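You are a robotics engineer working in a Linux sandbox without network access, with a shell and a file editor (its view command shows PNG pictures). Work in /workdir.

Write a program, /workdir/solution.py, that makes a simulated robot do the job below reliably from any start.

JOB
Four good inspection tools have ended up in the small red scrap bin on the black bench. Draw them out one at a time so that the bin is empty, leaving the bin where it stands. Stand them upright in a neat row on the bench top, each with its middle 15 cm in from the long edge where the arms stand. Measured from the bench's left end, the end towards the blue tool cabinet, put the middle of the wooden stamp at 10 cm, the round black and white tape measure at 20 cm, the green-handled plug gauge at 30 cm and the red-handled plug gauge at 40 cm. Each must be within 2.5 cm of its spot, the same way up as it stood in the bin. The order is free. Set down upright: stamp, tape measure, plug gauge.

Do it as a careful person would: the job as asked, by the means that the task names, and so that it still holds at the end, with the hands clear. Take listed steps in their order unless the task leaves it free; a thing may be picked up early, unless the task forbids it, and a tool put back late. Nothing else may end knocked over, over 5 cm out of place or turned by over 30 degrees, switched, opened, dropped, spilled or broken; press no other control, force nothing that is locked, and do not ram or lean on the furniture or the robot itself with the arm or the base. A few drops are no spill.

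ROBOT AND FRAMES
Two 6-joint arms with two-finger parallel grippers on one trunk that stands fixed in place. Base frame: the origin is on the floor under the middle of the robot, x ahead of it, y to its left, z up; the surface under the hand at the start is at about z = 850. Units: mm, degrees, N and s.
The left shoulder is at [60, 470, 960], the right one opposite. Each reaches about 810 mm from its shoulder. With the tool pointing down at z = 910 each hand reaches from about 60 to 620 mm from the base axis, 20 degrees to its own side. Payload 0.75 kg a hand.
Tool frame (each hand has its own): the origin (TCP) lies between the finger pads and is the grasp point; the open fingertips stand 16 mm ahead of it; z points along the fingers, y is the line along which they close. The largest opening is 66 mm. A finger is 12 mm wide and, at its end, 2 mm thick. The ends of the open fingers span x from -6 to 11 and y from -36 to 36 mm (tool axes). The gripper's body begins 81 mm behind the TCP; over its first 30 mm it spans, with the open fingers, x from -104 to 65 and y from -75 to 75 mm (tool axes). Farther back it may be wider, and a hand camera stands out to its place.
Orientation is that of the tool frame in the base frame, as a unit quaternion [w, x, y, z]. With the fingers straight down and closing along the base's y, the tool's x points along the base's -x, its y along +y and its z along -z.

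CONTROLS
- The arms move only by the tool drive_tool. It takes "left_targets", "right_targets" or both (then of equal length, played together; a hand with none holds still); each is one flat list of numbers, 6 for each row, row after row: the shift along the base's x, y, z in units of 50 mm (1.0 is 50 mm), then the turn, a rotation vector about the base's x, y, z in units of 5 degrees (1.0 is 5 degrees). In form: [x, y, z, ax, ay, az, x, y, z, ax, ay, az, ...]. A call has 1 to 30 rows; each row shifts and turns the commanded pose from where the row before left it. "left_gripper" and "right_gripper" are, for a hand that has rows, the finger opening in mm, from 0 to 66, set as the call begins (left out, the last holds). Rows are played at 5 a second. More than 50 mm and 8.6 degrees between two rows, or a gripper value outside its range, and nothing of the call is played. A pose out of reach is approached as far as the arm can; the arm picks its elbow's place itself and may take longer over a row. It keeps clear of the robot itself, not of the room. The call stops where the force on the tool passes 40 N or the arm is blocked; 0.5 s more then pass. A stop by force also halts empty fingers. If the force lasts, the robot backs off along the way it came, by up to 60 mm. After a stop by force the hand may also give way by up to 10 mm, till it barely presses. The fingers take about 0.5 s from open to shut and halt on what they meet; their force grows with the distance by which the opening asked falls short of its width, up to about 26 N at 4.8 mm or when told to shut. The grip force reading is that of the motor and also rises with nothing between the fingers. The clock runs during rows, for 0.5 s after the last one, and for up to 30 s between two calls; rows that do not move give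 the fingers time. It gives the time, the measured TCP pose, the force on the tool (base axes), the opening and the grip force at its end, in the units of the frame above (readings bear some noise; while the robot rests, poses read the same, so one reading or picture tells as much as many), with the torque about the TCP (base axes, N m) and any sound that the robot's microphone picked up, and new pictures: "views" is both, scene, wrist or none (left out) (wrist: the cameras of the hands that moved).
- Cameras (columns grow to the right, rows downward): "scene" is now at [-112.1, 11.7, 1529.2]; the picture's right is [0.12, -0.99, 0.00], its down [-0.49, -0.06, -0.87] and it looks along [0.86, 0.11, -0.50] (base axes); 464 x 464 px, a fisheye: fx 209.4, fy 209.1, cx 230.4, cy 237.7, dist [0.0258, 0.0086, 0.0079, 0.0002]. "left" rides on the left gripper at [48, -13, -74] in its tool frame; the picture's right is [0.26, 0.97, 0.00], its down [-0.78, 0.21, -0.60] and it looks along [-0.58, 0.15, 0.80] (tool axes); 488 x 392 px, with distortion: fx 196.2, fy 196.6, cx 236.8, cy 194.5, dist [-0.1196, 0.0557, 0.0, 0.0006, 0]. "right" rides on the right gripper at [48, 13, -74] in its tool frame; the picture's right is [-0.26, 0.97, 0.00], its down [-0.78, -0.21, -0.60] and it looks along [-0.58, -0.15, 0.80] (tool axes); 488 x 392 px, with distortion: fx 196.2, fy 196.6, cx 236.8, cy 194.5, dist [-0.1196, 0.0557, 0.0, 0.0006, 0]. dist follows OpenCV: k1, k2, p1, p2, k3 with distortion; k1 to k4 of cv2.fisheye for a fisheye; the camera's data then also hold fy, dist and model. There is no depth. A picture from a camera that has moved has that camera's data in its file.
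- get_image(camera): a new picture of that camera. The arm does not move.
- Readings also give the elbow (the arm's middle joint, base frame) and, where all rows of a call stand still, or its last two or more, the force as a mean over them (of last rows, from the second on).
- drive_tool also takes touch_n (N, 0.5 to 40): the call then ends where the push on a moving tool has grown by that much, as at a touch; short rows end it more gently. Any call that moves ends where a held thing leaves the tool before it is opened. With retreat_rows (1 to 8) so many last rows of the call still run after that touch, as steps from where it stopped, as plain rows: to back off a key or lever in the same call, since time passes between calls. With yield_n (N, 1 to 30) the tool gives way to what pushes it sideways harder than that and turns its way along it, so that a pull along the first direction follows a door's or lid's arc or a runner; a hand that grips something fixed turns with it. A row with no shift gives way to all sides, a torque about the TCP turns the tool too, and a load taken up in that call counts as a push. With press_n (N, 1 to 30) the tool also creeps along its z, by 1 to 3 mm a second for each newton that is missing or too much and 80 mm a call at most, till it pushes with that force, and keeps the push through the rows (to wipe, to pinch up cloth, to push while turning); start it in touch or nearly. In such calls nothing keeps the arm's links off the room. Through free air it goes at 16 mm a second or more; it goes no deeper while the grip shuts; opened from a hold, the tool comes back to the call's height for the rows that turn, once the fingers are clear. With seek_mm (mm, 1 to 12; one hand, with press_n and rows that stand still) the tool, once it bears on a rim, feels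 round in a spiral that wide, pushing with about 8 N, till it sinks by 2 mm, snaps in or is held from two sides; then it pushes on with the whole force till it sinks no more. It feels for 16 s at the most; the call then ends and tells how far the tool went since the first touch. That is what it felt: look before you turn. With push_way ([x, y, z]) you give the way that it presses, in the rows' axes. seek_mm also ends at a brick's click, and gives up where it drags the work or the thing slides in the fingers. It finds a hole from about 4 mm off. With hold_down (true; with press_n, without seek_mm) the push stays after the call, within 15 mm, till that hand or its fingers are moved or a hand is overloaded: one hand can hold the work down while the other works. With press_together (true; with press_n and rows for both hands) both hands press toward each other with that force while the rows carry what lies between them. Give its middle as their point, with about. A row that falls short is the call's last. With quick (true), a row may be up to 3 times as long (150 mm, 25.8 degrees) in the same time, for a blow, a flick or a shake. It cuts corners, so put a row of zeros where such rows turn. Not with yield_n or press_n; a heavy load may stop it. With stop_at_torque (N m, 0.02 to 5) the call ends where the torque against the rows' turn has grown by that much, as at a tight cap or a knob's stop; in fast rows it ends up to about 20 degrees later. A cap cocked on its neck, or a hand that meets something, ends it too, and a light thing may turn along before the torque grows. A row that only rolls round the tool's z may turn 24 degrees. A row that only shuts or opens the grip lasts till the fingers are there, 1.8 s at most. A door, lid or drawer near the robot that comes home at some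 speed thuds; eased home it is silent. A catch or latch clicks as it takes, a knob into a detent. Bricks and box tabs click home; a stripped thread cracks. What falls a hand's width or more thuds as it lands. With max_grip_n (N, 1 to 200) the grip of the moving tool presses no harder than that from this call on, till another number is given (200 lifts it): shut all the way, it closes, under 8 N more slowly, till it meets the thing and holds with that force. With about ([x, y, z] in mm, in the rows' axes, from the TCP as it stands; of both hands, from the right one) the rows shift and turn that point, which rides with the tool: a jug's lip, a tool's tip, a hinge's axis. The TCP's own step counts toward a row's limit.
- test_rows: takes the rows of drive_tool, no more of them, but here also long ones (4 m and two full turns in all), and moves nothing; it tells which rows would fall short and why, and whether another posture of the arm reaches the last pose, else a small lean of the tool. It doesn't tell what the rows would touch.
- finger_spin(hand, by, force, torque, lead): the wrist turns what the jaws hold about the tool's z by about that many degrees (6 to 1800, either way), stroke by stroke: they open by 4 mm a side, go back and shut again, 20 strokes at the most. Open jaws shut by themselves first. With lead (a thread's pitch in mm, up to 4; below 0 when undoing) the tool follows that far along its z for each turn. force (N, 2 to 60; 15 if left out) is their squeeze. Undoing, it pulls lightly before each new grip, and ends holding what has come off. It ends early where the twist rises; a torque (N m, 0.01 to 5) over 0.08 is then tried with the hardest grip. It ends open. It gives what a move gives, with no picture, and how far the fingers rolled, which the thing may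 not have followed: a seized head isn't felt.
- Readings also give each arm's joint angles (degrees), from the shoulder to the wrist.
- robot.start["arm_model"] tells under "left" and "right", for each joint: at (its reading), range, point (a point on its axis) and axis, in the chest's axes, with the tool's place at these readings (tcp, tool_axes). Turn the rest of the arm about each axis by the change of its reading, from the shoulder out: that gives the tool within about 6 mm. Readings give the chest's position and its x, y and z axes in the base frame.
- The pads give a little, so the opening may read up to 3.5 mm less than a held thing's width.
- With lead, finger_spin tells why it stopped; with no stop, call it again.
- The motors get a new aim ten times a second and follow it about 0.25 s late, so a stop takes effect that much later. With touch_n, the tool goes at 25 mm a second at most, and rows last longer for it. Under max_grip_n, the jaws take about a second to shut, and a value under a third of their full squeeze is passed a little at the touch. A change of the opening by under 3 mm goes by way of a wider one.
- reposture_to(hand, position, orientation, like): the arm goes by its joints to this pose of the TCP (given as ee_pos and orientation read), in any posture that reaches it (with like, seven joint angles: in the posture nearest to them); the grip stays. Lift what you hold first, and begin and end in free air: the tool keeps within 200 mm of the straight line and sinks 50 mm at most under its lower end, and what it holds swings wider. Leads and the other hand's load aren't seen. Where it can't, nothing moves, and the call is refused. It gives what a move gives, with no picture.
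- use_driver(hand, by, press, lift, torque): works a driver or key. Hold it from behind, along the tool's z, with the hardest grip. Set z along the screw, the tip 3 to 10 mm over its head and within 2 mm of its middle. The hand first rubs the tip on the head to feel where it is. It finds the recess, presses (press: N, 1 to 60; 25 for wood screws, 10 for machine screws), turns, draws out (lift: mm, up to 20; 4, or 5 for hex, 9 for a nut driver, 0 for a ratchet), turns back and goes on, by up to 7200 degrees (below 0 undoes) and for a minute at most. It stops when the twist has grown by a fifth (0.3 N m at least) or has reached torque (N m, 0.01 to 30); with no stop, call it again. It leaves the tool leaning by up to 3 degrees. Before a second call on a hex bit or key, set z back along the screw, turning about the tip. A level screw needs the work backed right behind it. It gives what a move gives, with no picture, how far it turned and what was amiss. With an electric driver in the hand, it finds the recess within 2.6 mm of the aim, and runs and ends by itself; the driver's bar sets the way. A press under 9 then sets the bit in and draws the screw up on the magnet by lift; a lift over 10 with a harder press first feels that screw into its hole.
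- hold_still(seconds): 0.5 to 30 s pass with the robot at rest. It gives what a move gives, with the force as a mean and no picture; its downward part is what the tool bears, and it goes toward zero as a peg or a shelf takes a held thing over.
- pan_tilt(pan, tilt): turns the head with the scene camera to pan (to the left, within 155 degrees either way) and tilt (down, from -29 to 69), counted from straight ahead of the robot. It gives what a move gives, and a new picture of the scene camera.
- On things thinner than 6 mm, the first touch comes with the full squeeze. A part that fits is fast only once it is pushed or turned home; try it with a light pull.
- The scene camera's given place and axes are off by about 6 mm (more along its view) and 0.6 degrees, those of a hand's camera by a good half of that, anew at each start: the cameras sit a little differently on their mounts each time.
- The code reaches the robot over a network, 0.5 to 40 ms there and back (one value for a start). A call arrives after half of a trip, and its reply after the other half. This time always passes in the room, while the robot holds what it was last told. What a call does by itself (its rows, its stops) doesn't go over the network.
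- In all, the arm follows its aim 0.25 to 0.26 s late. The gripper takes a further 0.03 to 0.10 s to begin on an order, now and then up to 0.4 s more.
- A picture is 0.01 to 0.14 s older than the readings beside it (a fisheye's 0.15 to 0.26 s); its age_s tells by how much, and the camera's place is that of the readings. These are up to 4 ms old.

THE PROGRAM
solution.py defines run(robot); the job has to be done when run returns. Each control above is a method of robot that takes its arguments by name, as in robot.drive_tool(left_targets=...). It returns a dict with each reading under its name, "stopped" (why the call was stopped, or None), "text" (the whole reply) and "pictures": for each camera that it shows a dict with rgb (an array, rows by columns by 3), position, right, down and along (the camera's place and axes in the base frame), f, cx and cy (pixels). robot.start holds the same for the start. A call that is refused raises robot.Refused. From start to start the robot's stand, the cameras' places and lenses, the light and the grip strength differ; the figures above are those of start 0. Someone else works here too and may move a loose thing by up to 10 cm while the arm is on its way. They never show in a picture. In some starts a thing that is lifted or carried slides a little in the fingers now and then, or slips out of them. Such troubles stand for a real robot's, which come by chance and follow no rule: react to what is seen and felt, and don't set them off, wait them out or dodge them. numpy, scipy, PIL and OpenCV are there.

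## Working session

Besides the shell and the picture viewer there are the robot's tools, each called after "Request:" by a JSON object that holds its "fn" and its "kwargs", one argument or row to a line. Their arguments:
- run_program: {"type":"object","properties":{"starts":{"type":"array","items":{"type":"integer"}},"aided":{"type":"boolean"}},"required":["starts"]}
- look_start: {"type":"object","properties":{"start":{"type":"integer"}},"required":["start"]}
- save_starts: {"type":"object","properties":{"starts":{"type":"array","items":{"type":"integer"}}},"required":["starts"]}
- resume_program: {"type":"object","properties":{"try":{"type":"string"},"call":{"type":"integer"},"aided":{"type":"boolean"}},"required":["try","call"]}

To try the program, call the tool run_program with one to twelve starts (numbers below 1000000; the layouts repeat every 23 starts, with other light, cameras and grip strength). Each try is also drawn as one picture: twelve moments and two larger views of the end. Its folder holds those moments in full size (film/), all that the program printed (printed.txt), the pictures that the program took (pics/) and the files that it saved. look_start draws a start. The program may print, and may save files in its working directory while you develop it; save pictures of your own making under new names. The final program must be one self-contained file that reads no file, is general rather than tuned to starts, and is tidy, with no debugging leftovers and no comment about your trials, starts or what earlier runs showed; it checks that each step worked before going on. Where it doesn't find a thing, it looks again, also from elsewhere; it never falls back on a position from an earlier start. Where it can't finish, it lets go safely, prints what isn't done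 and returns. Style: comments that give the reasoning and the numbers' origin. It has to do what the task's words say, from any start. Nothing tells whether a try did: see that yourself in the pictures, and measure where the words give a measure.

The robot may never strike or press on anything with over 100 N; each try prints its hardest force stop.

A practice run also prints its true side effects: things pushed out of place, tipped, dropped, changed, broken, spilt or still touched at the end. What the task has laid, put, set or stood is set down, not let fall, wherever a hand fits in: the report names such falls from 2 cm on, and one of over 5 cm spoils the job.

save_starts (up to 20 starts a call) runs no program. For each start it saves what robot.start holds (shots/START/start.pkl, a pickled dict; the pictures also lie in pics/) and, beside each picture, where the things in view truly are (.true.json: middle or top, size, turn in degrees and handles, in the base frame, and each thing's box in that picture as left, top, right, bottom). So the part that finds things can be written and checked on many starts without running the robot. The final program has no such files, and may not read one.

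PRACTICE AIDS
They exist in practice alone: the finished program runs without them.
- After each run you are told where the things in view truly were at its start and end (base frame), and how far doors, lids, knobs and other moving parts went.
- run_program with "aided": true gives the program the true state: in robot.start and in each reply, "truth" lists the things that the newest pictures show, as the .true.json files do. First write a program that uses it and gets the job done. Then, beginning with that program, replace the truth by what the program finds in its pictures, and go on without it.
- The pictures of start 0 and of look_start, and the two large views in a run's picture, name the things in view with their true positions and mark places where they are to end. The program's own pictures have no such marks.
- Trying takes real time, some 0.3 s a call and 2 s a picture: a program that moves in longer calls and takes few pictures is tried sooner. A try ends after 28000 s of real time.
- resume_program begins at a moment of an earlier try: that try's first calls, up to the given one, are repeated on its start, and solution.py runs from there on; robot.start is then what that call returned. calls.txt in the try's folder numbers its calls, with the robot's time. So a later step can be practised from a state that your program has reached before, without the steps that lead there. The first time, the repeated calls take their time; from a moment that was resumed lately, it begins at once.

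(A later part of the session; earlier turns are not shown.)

```bash
cd /workdir && cat src/42_bench.py src/45_things.py src/50_plan.py
```

```text
WORN_RIM = 3.0  # the front edge is worn bright, so its dark side begins this far in


def edge_strength(views, frame, across, along):
    """How clearly (0 to 1) the brightness steps across each line x = const of a frame. Medians
    along 80 mm stretches drop the scratches, the median of the stretches drops short lines."""
    points = apply(frame, grid(along, across, [0])[:, [1, 0, 2]]).reshape(-1, 16, len(across), 3)
    votes = seen = 0
    for view in views:
        rgb, free = view.sample(points)
        free &= rgb.min(axis=-1) > 0.6 * rgb.max(axis=-1)  # bench and floor have no colour
        free &= np.linalg.norm(points - view.pose[:3, 3], axis=-1) < 480
        slope = np.gradient(np.log(rgb.mean(axis=-1) + 10), axis=-1)
        step = np.median(slope * free, axis=1) ** 2
        whole = free.mean(axis=1) > 0.8
        votes, seen = votes + whole * step / (step + 0.03 ** 2), seen + whole
    return np.median(votes / (seen + 0.3), axis=0)


def find_edge(views, guess, length):
    """A frame on the bench's edge with x pointing inwards, sought 240 mm and 8 degrees around a
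    guess. It is the innermost long line: the robot's own stand makes more of them outside."""
    across, along = np.arange(-240, 240, 1.5), np.arange(-length / 2, length / 2, 5.0)
    yaws = np.arange(-8, 8.1, 1.0)
    views = [view for view in views if np.linalg.norm(view.pose[:2, 3] - guess[:2, 3]) < 350]
    for _ in range(2):
        strength = np.array([edge_strength(views, guess @ turn(Z * yaw), across, along)
                             for yaw in yaws])
        if strength.max() < 0.25:
            return None
        innermost = across[strength.max(axis=0) > 0.55 * strength.max()].max()
        strength *= abs(across - innermost) < 8
        weight = np.maximum(strength - 0.7 * strength.max(), 0)
        offset, yaw = weight.sum(axis=0) @ across, weight.sum(axis=1) @ yaws
        guess = guess @ standing(X * offset / weight.sum(), yaw / weight.sum())
        across, yaws = np.arange(-12, 30, 1.5), np.arange(-1.5, 1.6, 0.25)
    return guess


def find_bench(views, points):
    """The bench top's frame, at its near left corner with x running into the bench, or None."""
    height = BENCH_HEIGHT
    for within in (15, 5):
        near = points[abs(points[:, 2] - height) < within, 2]
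        if len(near) < 30:
            return None
        height = np.median(near)
    # The guesses are the middle of the stretch in which the left hand can reach the row.
    front = find_edge(views, standing([280, 160, height]), 400)
    if front is None:
        return None
    end = find_edge(views, front @ standing([170, 260, 0], -90), 320)
    if end is None or abs(angle_between(front[:3, 0], end[:3, 0]) - 90) > 3:
        return None
    corner = end @ turn(90 * Z)  # the end gives the truer direction: the front edge is worn
    return corner @ shift(X * (apply(inverse(corner), front[:3, 3])[0] - WORN_RIM))


# ---------------------------------------------------------------------------------------------
# The things, with their measured sizes. Each has its origin under its middle, and z up.
# A box is its lowest and its highest corner in one row.
# ---------------------------------------------------------------------------------------------

BIN = Shape((box([-117.5, -75, 0], [117.5, 75, 125]), RED), piece=20)
BIN_FLOOR = 4.0
BIN_BLOCK = np.array([[-119, -77, 0, 119, 77, 125]])
# The bin as a hand inside meets it: the floor, the low front, the back with its ledge and the
# sides. The walls are thickened outwards so that no finger's outline slips through them.
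BIN_WALLS = np.array([[-119, -77, 0, 119, 77, BIN_FLOOR], [-140, -95, 0, -112, 95, 80],
                      [113, -95, 0, 140, 95, 125], [102, -95, 100, 140, 95, 125],
                      [-119, -95, 0, 140, -71, 125], [-119, 71, 0, 140, 95, 125]])
BENCH_TOP = np.array([[-2000, -2000, -200, 2000, 2000, 0]])
ANY_SIDE = range(0, 360, 15)


def gauge_shape(colour):
    """A handle on a steel plug. The plug mirrors what is around it; only its top shows."""
    return Shape((lathe((8.6, 34), (8.6, 114), sides=12), colour),
                 (lathe((15.3, 31.5), (15.3, 32.5)), WHITE))


def stamp_shape():
    ball = [(17 * np.cos(a), 61 + 17 * np.sin(a)) for a in np.radians(np.arange(-75, 76, 30))]
    return Shape((box([-14.5, -30.5, 14], [14.5, 30.5, 17]), WOOD), (lathe(*ball, sides=12), WOOD))


def tape_shape():
    """A drum with its axis along x and a flat foot, a white plate on each side, a white button."""
    def drum(radius, start, end):
        return apply(shift(33 * Z) @ turn(90 * Y), lathe((radius, start), (radius, end)))

    button = apply(shift(33 * Z) @ turn(36.5 * X), box([-7.5, -7.5, 33], [7.5, 7.5, 37]))
    return Shape((np.vstack([drum(35, -14, 14), box([-14, -35, 0], [14, 22, 14])]), BLACK),
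                 (drum(28.5, -19, -16.5), WHITE), (drum(28.5, 16.5, 19), WHITE), (button, WHITE))


class Tool:
    def __init__(self, name, spot, shape, boxes, grips, sides, symmetry, falls):
        """spot: its distance from the bench's left end. grips: for each, its height, the width
        there, and a cost for being less sure. sides: the angles about its z from which it may be
        gripped. symmetry: the turn about z after which it looks the same. falls: the turns by
        which it may topple."""
        self.name, self.spot, self.shape, self.boxes = name, spot, shape, np.array(boxes, float)
        self.grips, self.sides, self.symmetry = grips, sides, symmetry
        self.height = self.boxes[:, 5].max()
        self.points = np.vstack([grid(*np.linspace(b[:3], b[3:], 4).T) for b in self.boxes])
        fallen = [turn(fall) @ shift(-Z * self.height / 2) for fall in falls]
        self.lying = [shift(-Z * self.bottom(pose)) @ pose for pose in fallen]
        self.pose = None  # while it is not known,
        self.lost_at = None  # this is where to look first
        self.was_set_down = False  # as against dropped, or not yet moved

    @property
    def middle(self):
        return apply(self.pose, Z * self.height / 2)

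    @property
    def upright(self):
        return angle_between(self.pose[:3, 2], Z) < 10

    def top(self, pose):
        return apply(pose, self.points)[:, 2].max()

    def bottom(self, pose):
        return min(pose[2, 3], apply(pose, self.shape.middles)[:, 2].min())

    def lose(self, place):
        self.pose, self.lost_at = None, place


def make_tools():
    """In the order of work: the stamp while the way to the far end of the row is free, then the
    gauges, as they stand in the way of fingers that go for the tape measure."""
    # A tool may slide down in the fingers by 20 mm or so: a grip costs more the higher it is.
    gauge = dict(boxes=[[-15, -15, 0, 15, 15, 33], [-8, -8, 33, 8, 8, 115]],
                 grips=[(72, 17, 0), (80, 17, 7), (88, 17, 14), (96, 17, 24), (104, 17, 50),
                        (60, 17, 10), (48, 17, 15), (16, 30, 20)],
                 sides=ANY_SIDE, symmetry=5, falls=[95 * Y])
    return [Tool("stamp", 100, stamp_shape(),
                 boxes=[[-16, -31, 0, 16, 31, 18], [-16, -16, 18, 16, 16, 78]],
                 grips=[(52, 32, 0), (58, 32, 5), (64, 32, 25), (70, 32, 45)],
                 sides=ANY_SIDE, symmetry=180, falls=[90 * Y, 108 * X]),
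            Tool("green plug gauge", 300, gauge_shape(GREEN), **gauge),
            Tool("red plug gauge", 400, gauge_shape(RED), **gauge),
            Tool("tape measure", 200, tape_shape(), boxes=[[-16, -36, 0, 16, 36, 67]],
                 grips=[(40, 33, 0), (46, 33, 5), (51, 33, 10), (56, 33, 15), (64, 33, 35)],
                 sides=(0, 180), symmetry=360, falls=[90 * Y, -90 * Y, 90 * X, -90 * X])]


def on_level(size):
    """The freedoms of a thing that rests on a level surface and reaches size mm from its origin."""
    return np.array([[*X, 0, 0, 0], [*Y, 0, 0, 0], [0, 0, 0, *Z * np.degrees(1 / size)]])


def spread_over(frame, xs, ys, yaws):
    """Poses in a grid on the plane of a frame."""
    places = np.array([frame @ shift(place) for place in grid(xs, ys, [0])])
    return np.concatenate([places @ turn(Z * yaw) for yaw in yaws])


def around(reach, step):
    """Steps from -reach to reach, zero among them."""
    return step * np.arange(-(reach // step), reach // step + 1)


# ---------------------------------------------------------------------------------------------
# Planning. A solid is a pair of a pose and boxes.
# ---------------------------------------------------------------------------------------------

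# A finger's outline as the hand cameras show it: tool z, lowest and highest tool x, thickness.
FINGER = np.array([[-81, -22, 30, 42], [-60, -20, 28, 28], [-42, -16, 24, 27],
                   [-20, -11, 14, 18], [16, -4, 8, 3]], float)
# The gripper's body is a cross: the fingers' rail, the camera on one side of it and a narrow
# bracket on the other. Behind them comes the wrist.
BODY_POINTS = np.vstack([grid(np.linspace(-38, 36, 6), np.linspace(-75, 75, 11), [-81, -111]),
                         grid([45, 60], [-25, 0, 25], [-72]), grid([65], [-25, 0, 25], [-81, -96]),
                         grid([-50, -65, -80, -122], [-24, 0, 24], [-111]),
                         grid([-95, -108], [-24, 0, 24], [-96]),
                         grid([-45, 0, 45], [-45, 0, 45], [-140, -190])])
TRAVEL_ROOM = 35.0  # a tool may slide down in the fingers by most of this
SAG = 10.0  # of a laden hand under its command, from the task
HOVER = 45.0  # of an empty hand over a tool; the fingertips take up 16 mm of it
ROOMY = 9.0  # a gap that the errors of seeing (2 mm) and of moving (3 mm) do not close
GRIP_PLAY, RELEASE_PLAY = 14, 26  # by how much the fingers are wider than the tool
LEANS = (-55, -48, -40, -20, -10, 0, 5, 10, 15, 20, 25, 30, 40, 47)  # steep: to stand a tool up


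@functools.lru_cache
def finger_points(gap, sides=(-1, 1)):
    points = []
    for z in np.linspace(-81, 16, 14):
        low, high, thick = (np.interp(z, FINGER[:, 0], column) for column in FINGER.T[1:])
        across = np.outer(sides, [gap / 2, gap / 2 + thick]).ravel()
        points.append(grid(np.linspace(low, high, 3), across, [z]))
    return np.vstack(points)


def hand_points(gap):
    return np.vstack([finger_points(gap), BODY_POINTS])


@dataclasses.dataclass
class Load:
    """A tool in the fingers: its pose in the hand's frame, and its width where it is gripped."""
    tool: Tool
    held: np.ndarray
    width: float

    @property
    def points(self):
        return np.vstack([hand_points(self.width), apply(self.held, self.tool.points)])

    def hand_at(self, tool_pose):
        return tool_pose @ inverse(self.held)


def clearance(points, solids):
    """The least distance from points to solids; below zero inside one."""
    least = np.inf
    for pose, boxes in solids:
        own = ((points - pose[:3, 3]) @ pose[:3, :3]).T[:, None]
        beyond = np.maximum(boxes.T[:3, :, None] - own, own - boxes.T[3:, :, None])
        distance = np.linalg.norm(np.maximum(beyond, 0), axis=0) + np.minimum(beyond.max(axis=0), 0)
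        least = min(least, distance.min())
    return least


def room_from_above(hand, gap, floor, solids):
    """The clearance of a hand all along its way straight down. Its fingers may touch the floor."""
    fingers = apply(hand, finger_points(gap))
    fingers[:, 2] = np.maximum(fingers[:, 2], floor + ROOMY)
    points = np.vstack([fingers, apply(hand, BODY_POINTS)])
    return clearance(np.vstack([points + Z * up for up in (0, 15, 35, 60)]), solids)


def raised(stance, points, solids):
    """The stance, lifted until the points (tool axes) have room to travel."""
    stance = np.array(stance, float)
    points = apply(hand_pose(stance), points)
    while (lack := TRAVEL_ROOM - clearance(points, solids)) > 0.5:
        points[:, 2] += max(lack, 4)
        stance[2] += max(lack, 4)
    return stance


def plan_route(arm, start, end, points, solids):
    """Stances from above start to above end, as low as leaves room, or None. A way round an
    obstacle is taken before one over it."""
    start, end = raised(start, points, solids), raised(end, points, solids)
    least_spare = min(0, arm.spare_reach(hand_pose(start)), arm.spare_reach(hand_pose(end))) - 5
    over = None
    for detour in sorted(grid(around(120, 60), around(120, 60), [0], [0], (0, 15), [0]), key=np.linalg.norm):
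        via = (start + end) / 2 + detour
        way = np.vstack([np.linspace(a, b, int(np.linalg.norm(at_height(b - a, 0)) / 20) + 2)[:-1]
                         for a, b in ((start, via), (via, end))] + [end])
        way[1:-1, 2] = min(start[2], end[2])
        heights = maximum_filter1d([raised(stance, points, solids)[2] for stance in way], 3)
        way[:, 2] = np.minimum(np.maximum.accumulate(heights), np.maximum.accumulate(heights[::-1])[::-1])
        if all(arm.spare_reach(hand_pose(stance)) > least_spare for stance in way):
            if heights.max() < max(start[2], end[2]) + 15:
                return way
            over = way if over is None else over
    return over


def strain(arm, stance, room=ROOMY):
    """How awkward a stance is, in mm of sorts; infinite if it cannot be taken."""
    hand = hand_pose(stance)
    spare, tilt = arm.spare_reach(hand), angle_between(hand[:3, 2], -Z)
    if spare < 0 or room < 1 or tilt > 60:
        return np.inf
    twist = abs(stance[3] - heading(stance[:3] - arm.shoulder))
    return 5 * max(0, ROOMY - room) ** 1.4 + 0.3 * max(0, 25 - spare) + 0.25 * tilt + 0.05 * twist


def hands_around(tool):
    """The poses in which a hand could grip a tool if nothing were near, with width and cost."""
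    floor = tool.bottom(tool.pose)
    for (height, width, cost), side, lean in itertools.product(tool.grips, tool.sides, LEANS):
        closing = (tool.pose @ turn(Z * side))[:3, 0]
        if abs(closing[2]) > 0.6:  # the lower finger could not get under the tool's middle
            continue
        roll = np.degrees(np.arcsin(closing[2]))
        frame = standing(apply(tool.pose, Z * height), heading(closing) - 90) @ turn(X * roll)
        hand = frame @ turn(-Y * lean) @ FINGERS_DOWN
        too_low = max(0, floor + 3 - apply(hand, finger_points(width))[:, 2].min())
        yield shift(frame[:3, 2] * too_low / frame[2, 2]) @ hand, width, cost + 0.8 * abs(roll)


def plan_grips(arm, tool, solids, obstacles):
    """The ways in which an arm can grip a tool and lift it: each a cost and a load.
    solids: what the hand must keep off. obstacles: what the tool is then to be lifted clear of."""
    floor, top = tool.bottom(tool.pose), tool.top(tool.pose)
    for hand, width, cost in hands_around(tool):
        stance = arm.stance(hand)
        if max(strain(arm, stance), strain(arm, at_height(stance, top + HOVER))) == np.inf:
            continue
        room = min(room_from_above(hand, width + GRIP_PLAY, floor, solids),
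                   clearance(apply(hand, BODY_POINTS), [(tool.pose, tool.boxes)]))
        if room > 0:
            load = Load(tool, inverse(hand) @ tool.pose, width)
            highest = max(raised(stance, load.points, obstacles)[2], top + HOVER)
            yield cost + strain(arm, at_height(stance, highest), room), load


def plan_set_down(arm, load, targets, solids):
    """The cost of the easiest of the target poses for a load, and that pose."""
    best = np.inf, None
    for target in targets:
        hand = load.hand_at(target)
        above = at_height(arm.stance(hand), load.tool.top(target) + HOVER)
        if strain(arm, above) < best[0] and arm.spare_reach(hand) > 0:
            room = room_from_above(hand, load.width + RELEASE_PLAY, load.tool.bottom(target), solids)
            best = min(best, (strain(arm, above, room), target), key=lambda option: option[0])
    return best
```

```bash
cd /workdir && cat src/60_world.py src/70_job.py; cat build.sh buildd.sh
```

```text
# ---------------------------------------------------------------------------------------------
# What is known of the bench
# ---------------------------------------------------------------------------------------------

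ROW_DEPTH = 150.0  # from the task
NEAR_ENOUGH = 12.0  # half of the task's 25 mm; the other half is left for errors of measuring
SURE, LIKELY, CHANCE = 0.42, 0.28, 0.2  # shares of an outline that the pictures bear out
CLEARLY = 0.06  # more than the shares of two equally good fits differ by
EASY_REACH = 400.0  # from the shoulder: half of the arm's full reach


class World:
    def __init__(self):
        self.bench = self.bin = None
        self.tools = make_tools()

    def known(self, but=None):
        return [tool for tool in self.tools if tool is not but and tool.pose is not None]

    def in_bin(self, places, margin=0.0):
        off = abs(apply(inverse(self.bin), places)[..., :2])
        return np.all(off < BIN_BLOCK[0, 3:5] - margin, axis=-1)

    def solids(self, but=None, bin_boxes=BIN_BLOCK):
        tools = [(tool.pose, tool.boxes) for tool in self.known(but)]
        return [(self.bench, BENCH_TOP), (self.bin, bin_boxes), *tools]

    def obstacles(self, but=None):
        """What a travelling hand keeps off. A tool that is lost may stand anywhere."""
        lost = [tool for tool in self.tools if tool.pose is None]
        return self.solids(but) + [(shift(Z * tool.height) @ self.bench, BENCH_TOP) for tool in lost]

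    def spot(self, tool):
        return self.bench @ shift([ROW_DEPTH, -tool.spot, 0])

    def is_placed(self, tool):
        return (tool.was_set_down and tool.pose is not None and tool.upright
                and np.linalg.norm((tool.pose - self.spot(tool))[:2, 3]) <= NEAR_ENOUGH)

    def free_place(self, tool, arms, room):
        """A place with so much room around it, near to the arms yet not at the bench's very edge."""
        def cost(pose):
            place, depth = pose[:3, 3], (inverse(self.bench) @ pose)[0, 3]
            crowding = max(0, room - clearance(place[None] + 20 * Z, things))
            reach = max(np.linalg.norm(place - arm.shoulder) for arm in arms)
            return abs(reach - EASY_REACH) + 0.5 * max(0, 120 - depth) + 20 * crowding

        things = self.solids(but=tool)[1:]
        return min(spread_over(self.bench, range(55, 180, 20), range(-900, -90, 10), [0]), key=cost)

    def destinations(self, tool, arm, arms):
        """The poses that an arm may set a tool down in, in groups, each with the cost of the moves
        that then remain: on its spot; where the other arm can take it over; and, if it has fallen
        over, lying in the open and square to the arm, so that the hand can then swing it upright."""
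        squared = ANY_SIDE if tool.symmetry < 180 else (0, 180)
        groups = [(0, spread_over(self.spot(tool), [0], [0], squared)),
                  (25, spread_over(self.free_place(tool, arms, 70), [0], [0], tool.sides))]
        if not tool.upright:
            in_the_open = self.free_place(tool, [arm], 150)
            place = in_the_open[:3, 3]
            rest = shift([*-tool.middle[:2], -tool.bottom(tool.pose)]) @ tool.pose
            yaw = heading(place - arm.shoulder) - heading(rest[:, 2])
            groups += [(50, spread_over(in_the_open, [0], [0], ANY_SIDE)),
                       (150, [standing(place, yaw + square) @ rest for square in (-110, -90, 90, 110)])]
        return groups

    def find_bin(self, views):
        """Finds the bin anywhere on the bench, or again within the 100 mm that it may be moved."""
        if self.bin is None:
            seeds = spread_over(self.bench, range(70, 330, 25), range(-900, -70, 25), around(80, 20))
        else:
            seeds = spread_over(self.bin, around(100, 25), around(100, 25), around(30, 15))
        pose, share = BIN.fit(views, seeds, on_level(120), 25)
        note("bin", pose[:2, 3], round(heading(pose[:, 0]), 1), round(share, 2))
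        if share > LIKELY:
            self.bin = pose
        return share > LIKELY

    def resting_places(self, tool, centre, reach):
        """The poses around a place at which a tool could rest, on the bench or in the bin."""
        frame = shift([*centre[:2], self.bench[2, 3]])
        places = spread_over(frame, around(reach, 8), around(reach, 8), [0])
        at = places[:, :3, 3]
        inside = self.in_bin(at, 12)
        at[inside, 2] += BIN_FLOOR
        x, y, _ = apply(inverse(self.bench), at).T
        free = (inside | ~self.in_bin(at, -8)) & (x > 0) & (y < 0)
        free &= np.linalg.norm(at[:, :2] - centre[:2], axis=1) <= reach
        for other in self.known(but=tool):
            free &= np.linalg.norm((at - other.middle)[:, :2], axis=1) > 24
        return places[free]

    def find_tool(self, tool, views, centre, reach, toppled=False):
        """The tool's best pose around a place, and the share of its outline that is borne out."""
        places = self.resting_places(tool, centre, reach)
        if not (views and len(places)):
            return None, 0.0

        def fit(rest, yaws):
            seeds = np.concatenate([places @ turn(Z * yaw) @ rest for yaw in yaws])
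            return tool.shape.fit(views, seeds, on_level(35), 8)

        best = fit(np.eye(4), range(0, tool.symmetry, 20))
        if toppled:
            fallen = max((fit(rest, ANY_SIDE) for rest in tool.lying), key=lambda found: found[1])
            if fallen[1] > best[1] + CLEARLY:  # the round tape measure looks much alike either way
                best = fallen
        note("found", tool.name[:5], reach, best[0][:3, 3], round(heading(best[0][:, 0])), round(angle_between(best[0][:3, 2], Z)), round(best[1], 2))
        return best

    def confirm(self, tool, views):
        """Fits a tool afresh about where it was. If the views show it more clearly elsewhere, or
        no better than chance would, it is lost."""
        place, toppled = tool.middle, not tool.upright
        pose, share = self.find_tool(tool, views, place, 18, toppled)
        elsewhere = self.find_tool(tool, views, place, 110, toppled)[1] if share < SURE else 0
        if share < max(CHANCE, elsewhere - CLEARLY):
            tool.lose(place)
        elif share > LIKELY:
            twins = [pose @ turn(Z * yaw) for yaw in range(0, 360, tool.symmetry)]
            tool.pose = min(twins, key=lambda twin: np.linalg.norm(twin - tool.pose))


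def find_held(load, view):
    """How a load sits in the fingers now: the tool's pose in the hand's frame."""
    tool, before = load.tool, view.hand @ load.held
    grip, (x, y, z) = view.hand[:3, 3], view.hand[:3, :3].T
    seeds = [shift(x * a + z * b) @ turn(y * swing, grip) @ before
             for a, b, swing in grid(around(18, 6), range(-12, 37, 6), around(30, 10))]
    freedoms = np.array([[*x, 0, 0, 0], [*z, 0, 0, 0], [*0.3 * y, 0, 0, 0],
                         [*np.cross(y, before[:3, 3] - grip) / 40, *np.degrees(y / 40)],
                         [0, 0, 0, *np.degrees(before[:3, 2] / 40)]])

    def doubt(poses):
        """One picture tells depth poorly, so each mm of sliding and degree of turning must pay."""
        change = poses - before
        return (0.6 * np.linalg.norm(change @ [0, 0, tool.height / 2, 1], axis=1)
                + 0.7 * np.degrees(np.linalg.norm(change[:, :3, :3], axis=(1, 2))))

    pose, share = tool.shape.fit([view.unmasked()], seeds, freedoms, 6, doubt)
    note("held", tool.name[:5], pose[:3, 3] - before[:3, 3], difference(before, pose)[1], round(share, 2))
    return inverse(view.hand) @ pose


# ---------------------------------------------------------------------------------------------
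# The job
# ---------------------------------------------------------------------------------------------

# Stances from which the left hand looks the bench over; the right one takes their mirror images.
# They stay above the hands' starting height, and differ in yaw and lean so that the calibration
# can tell the joints' errors apart.
SURVEY = np.array([[270, 120, 1080, -10, -5, 0], [330, 30, 1070, -45, 15, 0],
                   [380, 150, 1075, -95, 20, 0], [350, 150, 1080, -100, -15, 0],
                   [390, 180, 1070, -60, 0, 0], [420, 150, 1070, -20, 20, 0],
                   [380, 250, 1070, 40, 0, 0], [400, 270, 1100, 0, -18, 0],
                   [270, 280, 1100, -90, 0, 0], [300, 380, 1100, 0, -18, 0]], float)
PARKED = np.array([260, 400, 1100, -25, 0, 0], float)  # out of the other arm's way
STEPS_A_TOOL = 24  # four are needed at most; the rest are for putting things right
ROUNDS = 4  # of placing the tools and then inspecting the row


def mirrored(stances, arm):
    return stances * [1, arm.side, 1, arm.side, 1, arm.side]


class Job:
    def __init__(self, robot):
        link = Link(robot)
        self.arms = [Arm(link, "right"), Arm(link, "left")]
        self.world = World()
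        self.arm = self.arms[0]  # the one at work
        self.load = None  # what it holds

    # Getting about

    def use(self, arm):
        """One arm works at a time; the other one waits out of its way."""
        if arm is not self.arm:
            self.park()
        self.arm = arm

    def park(self):
        stance = mirrored(PARKED, self.arm)
        if np.linalg.norm(self.arm.pose[:3, 3] - stance[:3]) > 40:
            self.travel(stance)

    def bulk(self):
        """The points of the hand and its load, and the solids that they must keep off."""
        if self.load:
            return self.load.points, self.world.obstacles(but=self.load.tool)
        return hand_points(self.arm.gap), self.world.obstacles()

    def rise(self):
        """Lifts the hand straight up until it has room to travel."""
        start = self.arm.stance(self.arm.pose)
        end = raised(start, *self.bulk())
        if end[2] > start[2] + 8:
            self.arm.settle(end, 8, 6)

    def travel(self, stance):
        """Takes the hand, empty or laden, to above a stance."""
        arm = self.arm
        route = plan_route(arm, arm.stance(arm.pose), stance, *self.bulk())
        if route is None:
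            raise Trouble(f"the {arm.name} hand has no way to {np.round(stance[:3], -1)}")
        self.rise()
        if self.load:
            route[:, 2] += SAG
        arm.follow(route[1:], 18 if self.load else 35)

    # Looking

    def survey(self):
        """Calibrates the arms and finds bench, bin and tools. A second round looks from elsewhere."""
        world, views = self.world, []
        self.arms[1].follow([PARKED], 35)
        for aside in (0, [-40, 20, 25, 15, -5, 0]):
            for arm in self.arms:
                for stance in mirrored(np.vstack([SURVEY + aside, PARKED]), arm):
                    with reported("survey"):
                        arm.follow([stance], 35)
                        views.append(arm.look())
            world.bench = find_bench(views, calibrate(self.arms, views))
            if world.bench is not None and world.find_bin(views):
                break
        else:
            raise Trouble(f"the {'bench' if world.bench is None else 'bin'} was not found")
        note("bench", world.bench[:3, 3], round(heading(world.bench[:, 0]), 2))
        views.sort(key=lambda view: np.linalg.norm((view.hand - world.bin)[:2, 3]))
        for tool in world.tools:
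            tool.pose, share = world.find_tool(tool, views[:5], world.bin[:3, 3], 130)
            if share < LIKELY:
                tool.lose(world.bin[:3, 3])

    def look_at(self, place, *asides):
        """Pictures of a place from high up, by the nearer arm, its view turned by each aside."""
        arm = min(self.arms, key=lambda arm: np.linalg.norm(place - arm.shoulder))
        views = []
        for aside in asides:
            yaw = heading(place - arm.shoulder) + aside
            for lean, back in grid((0, 10, 20, 30), (30, 60)):
                x, y, _ = apply(standing(place, yaw), -X * (back + 3 * lean))
                stance = np.array([x, y, self.world.bench[2, 3] + 215, yaw, lean, 0])
                if arm.spare_reach(hand_pose(stance)) > 5:
                    self.use(arm)
                    self.travel(stance)
                    arm.set_gap(66)
                    views.append(arm.look())
                    break
        return views

    def search(self, tool):
        """Looks for a tool from two sides: where it was lost, then farther and farther away."""
        world = self.world
        places = [world.bin[:3, 3], *apply(world.bench, grid((90, 260), range(-40, -900, -160), [0]))]
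        places.sort(key=lambda place: np.linalg.norm(place - tool.lost_at))
        best, found = LIKELY, None
        for place in [tool.lost_at, *places]:
            views = self.look_at(place, -40, 40)
            if views and world.in_bin(place):
                world.find_bin(views)
            pose, share = world.find_tool(tool, views, place, 130, toppled=True)
            if share > best:
                best, found = share, pose
            if best > SURE:
                break
        if found is None:
            raise Stuck("it was not found")
        tool.pose = found

    def has_stayed(self, tool):
        """Finds a tool afresh from the hand; false if that is too far off for the plan to hold."""
        before = tool.pose
        self.world.confirm(tool, [self.arm.look()])
        if tool.pose is None:
            raise Trouble("it is not where it should be")
        way, angle = difference(before, tool.pose)
        return np.linalg.norm(way) < 6 and np.linalg.norm(angle) < 10

    # Picking up

    def plan(self, tool):
        """The arm and the grip with which the whole of the tool's next move is easiest."""
        world = self.world
        outside, obstacles = world.solids(but=tool), world.obstacles(but=tool)
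        solids = world.solids(tool, BIN_WALLS) if world.in_bin(tool.middle) else outside
        options = [(cost + later, arm, load, targets) for arm in self.arms
                   for (cost, load), (later, targets) in itertools.product(
                       plan_grips(arm, tool, solids, obstacles), world.destinations(tool, arm, self.arms))]
        least, best = np.inf, None
        for cost, arm, load, targets in sorted(options, key=lambda option: option[0]):
            if cost >= least:
                break
            more, target = plan_set_down(arm, load, targets, outside)
            if cost + more < least:
                ends = [arm.stance(load.hand_at(pose)) for pose in (tool.pose, target)]
                if plan_route(arm, *ends, load.points, obstacles) is not None:
                    least, best = cost + more, (arm, load)
                    told = arm.name, round(least), ends[0], round(room_from_above(hand_pose(ends[0]), load.width + GRIP_PLAY, tool.bottom(tool.pose), solids)), ends[1]  # note(
        if best is None:
            raise Stuck("no hand can get at it")
        note("plan", tool.name[:5], *told)
        return best

    def approach(self, tool):
        """Brings an open hand around the tool, following it if it is moved meanwhile, and returns
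        the load that the tool is to be."""
        for _ in range(4):
            arm, load = self.plan(tool)
            top = tool.top(tool.pose)
            self.use(arm)
            self.travel(at_height(arm.stance(load.hand_at(tool.pose)), top + HOVER))
            arm.set_gap(load.width + GRIP_PLAY)
            if not self.has_stayed(tool):
                continue
            grip = arm.stance(load.hand_at(tool.pose))
            arm.settle(at_height(grip, arm.pose[2, 3] - 8), 2.5, 8)
            arm.settle(at_height(grip, top + 22), 2, 5)  # the fingertips are just over it
            if self.has_stayed(tool):
                arm.settle(arm.stance(load.hand_at(tool.pose)), 3, 3, tries=4)
                return Load(tool, inverse(arm.pose) @ tool.pose, load.width)
        raise Trouble("it is somewhere else at each look")

    def is_holding(self):
        # The pads give by 3.5 mm, and the fingers reach down to the neck of the stamp's knob.
        return 0.35 * self.load.width < self.arm.gap < self.load.width + 6

    def check_grip(self):
        if not self.is_holding():
            raise Trouble(f"it is not in the fingers, which are {self.arm.gap:.0f} mm apart")

    def look_at_load(self):
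        """Checks that the tool is still held; true if it has slid in the fingers."""
        view = self.arm.look()
        self.check_grip()
        seen = find_held(self.load, view)
        slid = np.linalg.norm((seen - self.load.held)[:3, 3]) > 9  # less is within a picture's error
        if slid:
            self.load.held = seen
        return slid

    def pick_up(self, tool):
        self.load = self.approach(tool)
        tool.was_set_down = False
        self.arm.set_gap(0)
        self.check_grip()
        self.rise()
        self.look_at_load()

    # Putting down

    def carry(self):
        """Takes the load to above the best place for it, and returns the tool's pose there."""
        arm, load, world = self.arm, self.load, self.world
        groups = world.destinations(load.tool, arm, self.arms) + [(300, [load.tool.pose])]
        solids = world.solids(but=load.tool)
        for _ in range(3):
            plans = [(later, *plan_set_down(arm, load, targets, solids)) for later, targets in groups]
            target = min(plans, key=lambda plan: plan[0] + plan[1])[2]
            if target is None:
                raise Trouble("as it sits in the fingers, it cannot be set down")
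            self.travel(arm.stance(load.hand_at(target)))
            if not self.look_at_load():
                break
        return target

    def lower(self, depth):
        """Lowers the load until something bears it, which is expected after depth mm. The force
        reading is mostly friction, so the touch is told by the hand ceasing to follow."""
        arm, unfollowed = self.arm, 0.0
        while depth > -16 and unfollowed < (4 if depth < 4 else 10):
            before = arm.pose[2, 3]
            arm.nudge(-3 * Z)
            sunk = before - arm.pose[2, 3]
            depth -= sunk
            unfollowed = unfollowed + 3 - sunk if sunk < 1.5 else 0.0
        note("down", self.load.tool.name[:5], round(depth, 1), round(unfollowed, 1), arm.gap)
        arm.nudge(Z * unfollowed)  # or the hand would drop by as much when it opens

    def let_go(self):
        load, self.load = self.load, None
        self.arm.set_gap(load.width + RELEASE_PLAY)
        self.rise()

    def put_down(self):
        """Carries the load off, sets it down, and sees where it has come to stand."""
        arm, tool = self.arm, self.load.tool
        target = self.carry()
        stance = arm.stance(self.load.hand_at(target))
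        arm.settle(at_height(stance, stance[2] + 24), 3, 6, tries=2)
        arm.settle(at_height(stance, stance[2] + 11), 2.5, 4)
        self.lower(arm.pose[2, 3] - stance[2])
        self.check_grip()
        tool.pose, tool.was_set_down = target, True
        self.let_go()
        self.has_stayed(tool)

    def abandon_load(self):
        """The last resort for a load that cannot be taken anywhere: it is laid down where it is."""
        tool, pose = self.load.tool, self.arm.pose @ self.load.held
        self.arm.nudge(-20 * Z)  # takes up the lag that lifting has left
        self.lower(tool.bottom(self.arm.pose @ self.load.held) - self.world.bench[2, 3])
        tool.lose(pose[:3, 3])
        self.let_go()

    # The whole

    def recover(self, tool):
        """After a failed step: keeps a load that is still held, else frees and lifts the hand."""
        arm = self.arm
        if self.load:
            arm.set_gap(0)
            if self.is_holding():
                self.rise()
                self.look_at_load()
                return
            tool.lose(apply(arm.pose @ self.load.held, Z * tool.height / 2))
            self.load = None
            arm.set_gap(arm.gap + 10)
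        elif tool.pose is not None:
            tool.lose(tool.middle)
        self.rise()

    def place(self, tool):
        """Takes whichever step is next for a tool, until it stands on its spot."""
        failed = False
        for _ in range(STEPS_A_TOOL):
            try:
                if failed:
                    self.recover(tool)
                elif self.load:
                    self.put_down()
                elif tool.pose is None:
                    self.search(tool)
                elif self.world.is_placed(tool):
                    return
                else:
                    self.pick_up(tool)
                failed = False
            except Trouble as trouble:
                print(f"{tool.name}: {trouble}")
                if isinstance(trouble, Stuck):
                    return
                failed = True
        if self.load:
            self.abandon_load()

    def work(self):
        world = self.world
        self.survey()
        for _ in range(ROUNDS):
            for tool in world.tools:
                self.place(tool)
            for tool in sorted(world.known(), key=lambda tool: tool.spot):
                with reported(tool.name):
                    world.confirm(tool, self.look_at(tool.middle, 0))
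            if all(map(world.is_placed, world.tools)):
                break
        self.park()


def run(robot):
    job = Job(robot)
    with reported("The job was broken off"):
        job.work()
    undone = [tool.name for tool in job.world.tools if not job.world.is_placed(tool)]
    if undone:
        print("Not done; not standing on their spots:", ", ".join(undone))
    else:
        print("Done: the bin is empty and the four tools stand in their row.")
cat src/*.py recorder.py > solution.py
(cat src/*.py; echo "SEED, MOST, CHANCE_DROP = $1, $2, $3"; cat dropper.py recorder.py) > solution.py
```

```bash
cd /workdir && cat recorder.py dropper.py score.py drops.py; cat sim.py | head -80
```

```text
class Recorder:
    def __init__(self, robot):
        self.robot, self.start, self.Refused = robot, robot.start, robot.Refused
        self.log = [("start", {}, robot.start)]
        self.notes = open("notes.txt", "w")
    def note(self, *a):
        print(len(self.log) - 1, *a, file=self.notes, flush=True)
    def __getattr__(self, name):
        def call(**kw):
            r = getattr(self.robot, name)(**kw)
            self.log.append((name, kw, r))
            odd = {k: v for k, v in r.items() if k not in self.start and "allow a turn" not in k and "mean force" not in k and k != "taken"}
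            if r["stopped"] or odd: self.note("!!", r["stopped"], odd)
            return r
        return call

_job = globals().get("job") or run
def run(robot):
    import pickle, traceback, time
    np.set_printoptions(suppress=True, precision=1, linewidth=200)
    rec = Recorder(robot); globals()["note"] = rec.note
    globals()["print"] = lambda *a, **k: __import__("builtins").print(*a, **k) if k else rec.note("PRINT", *a)
    try: _job(rec)
    except Exception: rec.note("CRASH", traceback.format_exc())
    finally: rec.note("cpu", time.process_time()); pickle.dump(rec.log, open("log.pkl", "wb"))


class Dropper:
    """practice only: lets the load go at random moments, to try the recovery"""
    def __init__(self, robot):
        self.robot, self.start, self.Refused = robot, robot.start, robot.Refused
        self.rng = np.random.default_rng([SEED, int(abs(sum(robot.start["left_ee_pos"])) * 10)])
        self.cmd = {h: self.read(robot.start, h) for h in ("left", "right")}
        self.rows_left, self.shut, self.count, self.last = None, False, 0, robot.start
    def read(self, r, h):
        p = shift(r[h + "_ee_pos"]); p[:3, :3] = Rotation.from_quat(np.roll(r[h + "_orientation"], -1)).as_matrix(); return p
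    def __getattr__(self, name): return getattr(self.robot, name)
    def play(self, h, rows, **kw):
        r = self.last = self.robot.drive_tool(**{h + "_targets": [float(x) for x in np.ravel(rows)]}, **kw)
        for row in rows: self.cmd[h] = moved(self.cmd[h], row[:3] * 50, row[3:] * 5)
        if r["stopped"] or "out of reach" in r["text"]: self.cmd[h] = self.read(r, h)
        return r
    def drive_tool(self, **kw):
        h = "left" if "left_targets" in kw else "right"
        rows = np.reshape(kw.pop(h + "_targets"), (-1, 6)); g = kw.get(h + "_gripper")
        if g is not None:
            r = self.play(h, rows, **kw)
            fresh = g == 0 and not self.shut and r[h + "_finger_gap"] > 5
            self.shut, self.rows_left = g == 0, None
            if fresh and self.count < MOST and self.rng.random() < CHANCE_DROP:
                self.rows_left = self.rng.integers(3, 32 if r[h + "_ee_pos"][1] < -100 else 18)
            return r
        if self.rows_left is None or self.rows_left >= len(rows):
            if self.rows_left is not None: self.rows_left -= len(rows)
            return self.play(h, rows, **kw)
        k, self.rows_left = self.rows_left, None
        self.count += 1
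        if k: self.play(h, rows[:k])
        note("DROP", self.last[h + "_ee_pos"])
        r = self.play(h, np.vstack([rows[k:], np.zeros((2, 6))])[:2], **{h + "_gripper": self.last[h + "_finger_gap"] + (4 if not 19 < self.last[h + "_finger_gap"] < 30 else 11)})
        way, angle = difference(self.cmd[h], self.read(r, h))
        r = self.play(h, np.array([[*way / 50, *angle / 5]]), **{h + "_gripper": 0.0})
        return {**r, "stopped": "the held thing left the tool"}

def job(robot):
    fails = []
    def told(*a, **k):
        if k: return __import__("builtins").print(*a, **k)
        note("PRINT", *a); fails.append(str(a))
        if sum("no hand" in f for f in fails) >= 2 or len(fails) > 14: raise RuntimeError("given up")
    globals()["print"] = told
    _run(Dropper(robot))
_run = run
import sys,glob,pickle,re,numpy as np
G={'rubber stamp':300,'tape measure':200,'green plug gauge':100,'red plug gauge':0}
for d in sorted(glob.glob(f'runs/{sys.argv[1]}_start*'),key=lambda d:int(d.split('start')[1])):
    L=pickle.load(open(d+'/log.pkl','rb')); T={}; T0={}
    for n,kw,r in L:
        for t in r.get('truth',[]): T[t['name']]=t; T0.setdefault(t['name'],t)
    x=T0['scrap tray']['centre'][0]+20
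    N=open(d+'/notes.txt').read()
    F=max(np.linalg.norm(r[h+'_wrist_force']) for n,kw,r in L for h in('left','right') if h+'_wrist_force' in r)
    sl=[(int(l.split()[0]),l.split()[2],round(np.linalg.norm(np.array(re.search(r'\[(.*?)\]',l)[1].split(),float)))) for l in N.splitlines() if ' held ' in l and '[' in l]
    print(d[5:],int(x),[(round(np.hypot(T[k]['centre'][0]-x,T[k]['centre'][1]-y)) if T[k]['tilt']<8 else 'TILT') for k,y in G.items()],'bin',round(np.linalg.norm(np.subtract(T['scrap tray']['centre'],T0['scrap tray']['centre']))),'F',round(F),'t',round(L[-1][2]['time_s']),[s for s in sl if s[2]>11],'CRASH'*('CRASH' in N),[(l.split()[0],l.split('PRINT')[1][1:6],'slip' if 'left the tool' in l else l.split(':')[-1][:30]) for l in N.splitlines() if 'PRINT' in l][:4])
import sys,glob,pickle,re,numpy as np
NM={'stamp':'rubber stamp','tape ':'tape measure','green':'green plug gauge','red p':'red plug gauge'}
for d in sorted(glob.glob(f'runs/{sys.argv[1]}_start*'),key=lambda d:int(d.split('start')[1])):
    L=pickle.load(open(d+'/log.pkl','rb')); N=open(d+'/notes.txt').read().splitlines()
    e=[t for t in L[0][2]['truth'] if t['name']=='scrap tray'][0]['centre'][0]-430
    for k,l in enumerate(N):
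        if 'PRINT' in l and ('left the tool' in l or 'not in the fingers' in l):
            i=int(l.split()[0]); nm=l.split('PRINT ')[1][:5]; h='left' if 'left_targets' in L[i][1] else 'right'
            t=next((t for n,kw,r in L[i+3:] if r['pictures'] for t in r.get('truth',[]) if t['name']==NM[nm]),None)
            f=next((x for x in N[k:] if 'found '+nm in x and ' 130 ' in x),'')
            nx=next((x for x in N[k+1:] if ' plan ' in x or 'PRINT' in x),'')
            print(d[9:],int(e),i,nm,'own' if any('DROP' in x for x in N[k-2:k]) else 'REAL',np.round(np.subtract(L[i][2][h+'_ee_pos'],[e,0,0])).astype(int),'->',t and (np.subtract(t['centre'],[e,0,0]).astype(int).tolist(),t['tilt']),'|',' '.join(f.split()[-2:]),'|','ok' if ' plan ' in nx else nx.split(':')[-1][:12])
from off import *
import off
L0=pickle.load(open('runs/008_start1/log.pkl','rb'))[0][2]
def world(e):
    J=Job(Fake(L0)); W=J.world; W.bench=shift([300+e,400,850]); W.bin=shift([430+e,-170,850])
    for t,p in zip(W.tools,((355,-170),(490,-140),(490,-200),(420,-170))): t.pose=shift([p[0]+e,p[1],854])
    return J,W
def place(J,t):
    W=J.world; n=0
    try:
        while not W.is_placed(t) and n<5:
            arm,load=J.plan(t); n+=1
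            t.pose=min([(l,*plan_set_down(arm,load,g,W.solids(t))) for l,g in W.destinations(t,arm,J.arms)],key=lambda p:p[0]+p[1])[2]; t.was_set_down=True
        return str(n)
    except Trouble: return f'X{n}'
if __name__=='__main__':
  for e in(0,-50,-100):
    J,W=world(e); t0=time.time()
    for t in W.tools: place(J,t)
    print(time.time()-t0)
```

```bash
cd /workdir && python score.py 013; for s in 32 34; do echo == $s; cat runs/013_start$s/notes.txt | grep -i -E "green|PRINT" | head -30; done
```

```text
013_start25 400 [3, 3, 1, 5] bin 0 F 28 t 452 [(175, 'red', 14)]  [('265', 'Done:', ' the bin is empty and the four')]
013_start26 450 [3, 1, 2, 1] bin 0 F 32 t 446 []  [('276', 'Done:', ' the bin is empty and the four')]
013_start27 350 [1, 4, 4, 3] bin 0 F 34 t 384 []  [('227', 'Done:', ' the bin is empty and the four')]
013_start28 400 [3, 4, 1, 1] bin 0 F 33 t 389 [(203, 'tape', 16)]  [('232', 'Done:', ' the bin is empty and the four')]
013_start29 450 [7, 2, 1, 2] bin 0 F 38 t 433 []  [('262', 'Done:', ' the bin is empty and the four')]
013_start30 350 [4, 3, 3, 3] bin 0 F 27 t 386 []  [('234', 'Done:', ' the bin is empty and the four')]
013_start31 400 [3, 1, 1, 1] bin 0 F 30 t 443 []  [('260', 'Done:', ' the bin is empty and the four')]
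013_start32 450 [8, 4, 1, 3] bin 0 F 34 t 529 [(149, 'green', 31), (267, 'tape', 18)]  [('206', 'tape ', 'slip'), ('296', 'Done:', ' the bin is empty and the four')]
013_start33 350 [3, 4, 1, 2] bin 0 F 32 t 394 [(147, 'red', 25)]  [('235', 'Done:', ' the bin is empty and the four')]
013_start34 400 [4, 4, 2, 2] bin 0 F 30 t 439 [(116, 'green', 31)]  [('261', 'Done:', ' the bin is empty and the four')]
013_start35 450 [2, 5, 2, 2] bin 0 F 32 t 431 []  [('263', 'Done:', ' the bin is empty and the four')]
013_start36 350 [5, 2, 3, 5] bin 0 F 31 t 398 []  [('237', 'Done:', ' the bin is empty and the four')]
== 32
45 found green 130 [ 493.3 -140.4  854.8] -2 0 0.57
103 plan green right 54 [ 493.3 -140.4  942.8   58.    20.    -0. ] 9 [358.    0.1 938.8  60.1  20.   -0. ]
107 found green 18 [ 493.1 -140.2  854.8] 19 0 0.31
107 found green 110 [ 493.2 -140.1  854.8] 12 0 0.31
110 found green 18 [ 492.5 -140.6  854.8] -20 0 0.35
110 found green 110 [ 492.7 -140.5  854.8] 4 0 0.35
116 held green [ 0.4  3.5 -3.3] [ 0.3 -0.2 -7.7] 0.44
118 held green [ 0.2  3.1 -1.9] [ 0.6 -0.5 -3.6] 0.38
127 down green -0.7 5.9 17.2
132 found green 18 [355.4   2.7 850.8] -11 0 0.38
132 found green 110 [355.6   2.8 850.8] 23 0 0.38
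132 plan green left 7 [355.4   2.7 922.8 -60.8  10.   -0. ] 54 [452.9 100.2 922.8 -44.9  10.   -0. ]
136 found green 18 [355.4   5.1 850.8] 2 0 0.45
141 found green 18 [355.7   5.  850.8] -1 0 0.41
141 found green 110 [355.6   5.  850.8] -1 0 0.41
147 held green [ 3.5 -2.2 -4.6] [-1.  -0.   1.1] 0.41
149 held green [  3.1  -1.3 -30.7] [ 1.7  1.5 -3.8] 0.4
152 held green [ 0.1 -0.1 -0. ] [-0.  -0.  -0.1] 0.44
161 down green -2.0 4.7 15.2
166 found green 18 [450.9 101.5 850.8] -14 0 0.52
206 PRINT tape measure: the right arm was stopped: stopped in row 10 (right hand): the held thing left the tool; the commanded pose is now the measured one
292 found green 18 [450.5 101.  850.8] 28 0 0.45
296 PRINT Done: the bin is empty and the four tools stand in their row.
== 34
45 found green 130 [ 445.  -139.   854.7] -16 0 0.5
104 plan green right 51 [ 445.  -139.   942.7   59.1   20.    -0. ] 9 [328.9   1.2 938.7  60.1  20.   -0. ]
108 found green 18 [ 445.  -138.9  854.7] -10 0 0.41
108 found green 110 [ 445.  -138.9  854.7] -10 0 0.41
111 found green 18 [ 445.  -138.9  854.7] -15 0 0.45
116 held green [  0.5   2.5 -30.8] [ 1.8 -1.1  1.1] 0.53
120 held green [-0.5  0.1 -0.7] [-0.2  0.   0.1] 0.42
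132 down green 0.0 6.6 16.9
137 found green 18 [328.4   1.  850.7] 13 0 0.45
137 plan green left 5 [328.4   1.  922.7 -61.8  10.    0. ] 50 [403.7 101.4 922.7 -44.9  10.    0. ]
141 found green 18 [327.8   1.5 850.7] 1 0 0.41
141 found green 110 [327.8   1.5 850.7] 0 0 0.42
146 found green 18 [327.9   1.7 850.7] 2 0 0.49
154 held green [ 1.  -1.3  2.8] [-1.2 -0.6  0.5] 0.42
156 held green [ 1.4 -0.7  2.9] [-1.  -1.2 -0.2] 0.47
164 down green 3.8 4.0 16.9
169 found green 18 [404.9 100.1 850.7] 19 0 0.51
257 found green 18 [405.1  99.7 850.7] 14 0 0.47
261 PRINT Done: the bin is empty and the four tools stand in their row.
```

```bash
cd /workdir && time python sim.py; cat off.py
```

```text
plan stamp right 35 [ 355. -170.  906.    0.    5.    0.] 9 [355.  -0. 902.  60.   5.   0.]
plan stamp left 9 [355.  -0. 902. -60.  10.  -0.] 35 [450. 300. 902.  60.  10.  -0.]
plan green right 53 [ 490. -140.  942.   60.   25.    0.] 9 [355.  -0. 938.  45.  25.   0.]
plan green left 8 [355.   0. 922. -60.  15.   0.] 54 [450. 100. 922. -45.  15.   0.]
plan red p right 32 [ 490. -200.  934.  -45.   25.    0.] 14 [450.   0. 930.  45.  25.   0.]
plan tape  right 43 [ 420. -170.  900.   90.   -0.    0.] 8 [355.   0. 896.  90.  -0.   0.]
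plan tape  left 9 [355.  -0. 890. -90.  10.  -0.] 14 [450. 200. 890. -90.  10.  -0.]
22.55323600769043
plan stamp right 33 [ 305. -170.  906.    0.    5.    0.] 9 [345.  -0. 902.  60.   5.   0.]
plan stamp left 9 [345.   0. 902. -60.   5.  -0.] 31 [400. 300. 902.  60.   5.  -0.]
plan green right 47 [ 440. -140.  950.   15.   40.    0.] 9 [400. 100. 946.  60.  40.   0.]
plan red p right 14 [ 440. -200.  926.  -45.   20.   -0.] 11 [400.   0. 922.  45.  20.  -0.]
plan tape  right 36 [ 370. -170.  900.   90.   -0.    0.] 8 [305.   0. 896.  90.  -0.   0.]
plan tape  left 4 [305.   0. 890. -90.  -0.   0.] 11 [400. 200. 890. -90.  -0.   0.]
19.480575799942017
plan stamp right 30 [ 255. -170.  906.    0.   -0.    0.] 12 [315.   0. 902.  60.  -0.   0.]
plan stamp left 7 [315.   0. 902. -75.   5.   0.] 31 [350. 300. 902.  45.   5.   0.]
plan green right 46 [ 390. -140.  950.   15.   40.    0.] 9 [350. 100. 946.  60.  40.   0.]
plan red p right 15 [ 390. -200.  926.  -45.   20.   -0.] 11 [350.   0. 922.  45.  20.  -0.]
plan tape  right 35 [ 320. -170.  900.   90.   -0.    0.] 8 [255.   0. 896.  90.  -0.   0.]
plan tape  left 3 [255.   0. 890. -90.  -0.   0.] 11 [350. 200. 890. -90.  -0.   0.]
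21.004307746887207
"""offline harness: replays a log into Views with cached calibration"""
import glob, os, pickle, sys, time, json
from common import sheet
for f in sorted(glob.glob('src/*.py')): exec(compile(open(f).read(), f, 'exec'), globals())
np.set_printoptions(precision=1,suppress=True,linewidth=200)
class Fake:
    def __init__(s,start): s.start=start
def replay(run, recal=False):
    ncal=18 if run<"009" else 22
    L=pickle.load(open(f'runs/{run}/log.pkl','rb'))
    link=Link(Fake(L[0][2])); A={n:Arm(link,n) for n in('right','left')}
    tags={}
    if os.path.exists(f'runs/{run}/notes.txt'):
        for l in open(f'runs/{run}/notes.txt'):
            w=l.split()
            if w and w[0].isdigit(): tags.setdefault(int(w[0]),' '.join(w[1:3]))
    V=[];T={}
    for i,(n,kw,r) in enumerate(L):
        link.reply={**link.reply,**r}
        for t in r.get('truth',[]): T={**T,t['name']:t}
        for c,p in r.get('pictures',{}).items():
            v=View(p,A.get(c)); v.i=i; v.cam=c; v.tag=tags.get(i,''); v.T=T; v.seen={t['name'] for t in r.get('truth',[])}; v.call=n; V.append(v)
    S=[v for v in V if v.call=='drive_tool' and v.arm][:ncal]
    f=f'runs/{run}/err.pkl'
    if recal or not os.path.exists(f):
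        pts=calibrate(list(A.values()),S); pickle.dump(([a.errors for a in A.values()],pts),open(f,'wb'))
    E,pts=pickle.load(open(f,'rb'))
    for a,e in zip(A.values(),E): a.errors=e
    for v in V:
        if v.arm: v.correct(v.arm.errors)
    return L,A,V,S,pts
def dens(P): P=np.array(P,float); return np.vstack([np.linspace(a,b,8) for a,b in zip(P,P[1:])])
def draw(v,lines,S=3,dots=(),gamma=0.7,col=(0,255,255)):
    im=cv2.resize(v.rgb,None,fx=S,fy=S,interpolation=cv2.INTER_CUBIC); im=(255*(im/255)**gamma).astype(np.uint8)
    for l in lines:
        px,ok=v.project(dens(l))
        for a,b,o,p in zip(px,px[1:],ok,ok[1:]):
            if o and p: cv2.line(im,tuple(np.round(((a+.5)*S-.5)*16).astype(int)),tuple(np.round(((b+.5)*S-.5)*16).astype(int)),col,1,cv2.LINE_AA,4)
    if len(dots):
        px,ok=v.project(np.array(dots))
        for a in px[ok]: cv2.circle(im,tuple(np.round(((a+.5)*S-.5)*16).astype(int)),16,(255,255,0),-1,cv2.LINE_AA,4)
    return im
def label(im,t): im=np.ascontiguousarray(im); cv2.putText(im,t,(5,15),0,0.5,(255,255,0),1); return im
def rect(c,a,b): return np.array([[a,b,0],[a,-b,0],[-a,-b,0],[-a,b,0],[a,b,0]])+c
def circ(c,r,ax=2,n=24):
    a=np.linspace(0,2*np.pi,n+1); P=np.zeros((n+1,3)); P[:,(ax+1)%3]=r*np.sin(a); P[:,(ax+2)%3]=r*np.cos(a); return P+c
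RUNS=['007_start0']+[f'008_start{k}' for k in range(1,13)]
def outline_lines(sh,v,T):
    eye=apply(inverse(T),v.pose[:3,3]); f=sh.planes[:,:,:3]@eye+sh.planes[:,:,3]>0; k=f[:,0]!=f[:,1]
    return [apply(T,[m-r/2,m+r/2]) for m,r in zip(sh.middles[k],sh.runs[k])]
def crop(v,c,lines,R=45,S=4,size=400):
    c=np.array(c,float); px=v.project(np.array([c]))[0][0]; d=np.linalg.norm(c-v.pose[:3,3]); r=int(R*215/d*S)
    im=draw(v,lines,S); im=cv2.copyMakeBorder(im,r,r,r,r,cv2.BORDER_CONSTANT); u,w=np.clip(px*S,0,[487*S,391*S]).astype(int)
    return cv2.resize(im[w:w+2*r,u:u+2*r],(size,size),interpolation=cv2.INTER_AREA)
def tpose(t): return standing([*t['centre'][:2],t['foot_top_z'][0]],t['yaw']+90)
def note(*a): print(*a)
real	1m3.738s
user	1m3.726s
sys	0m0.120s
```

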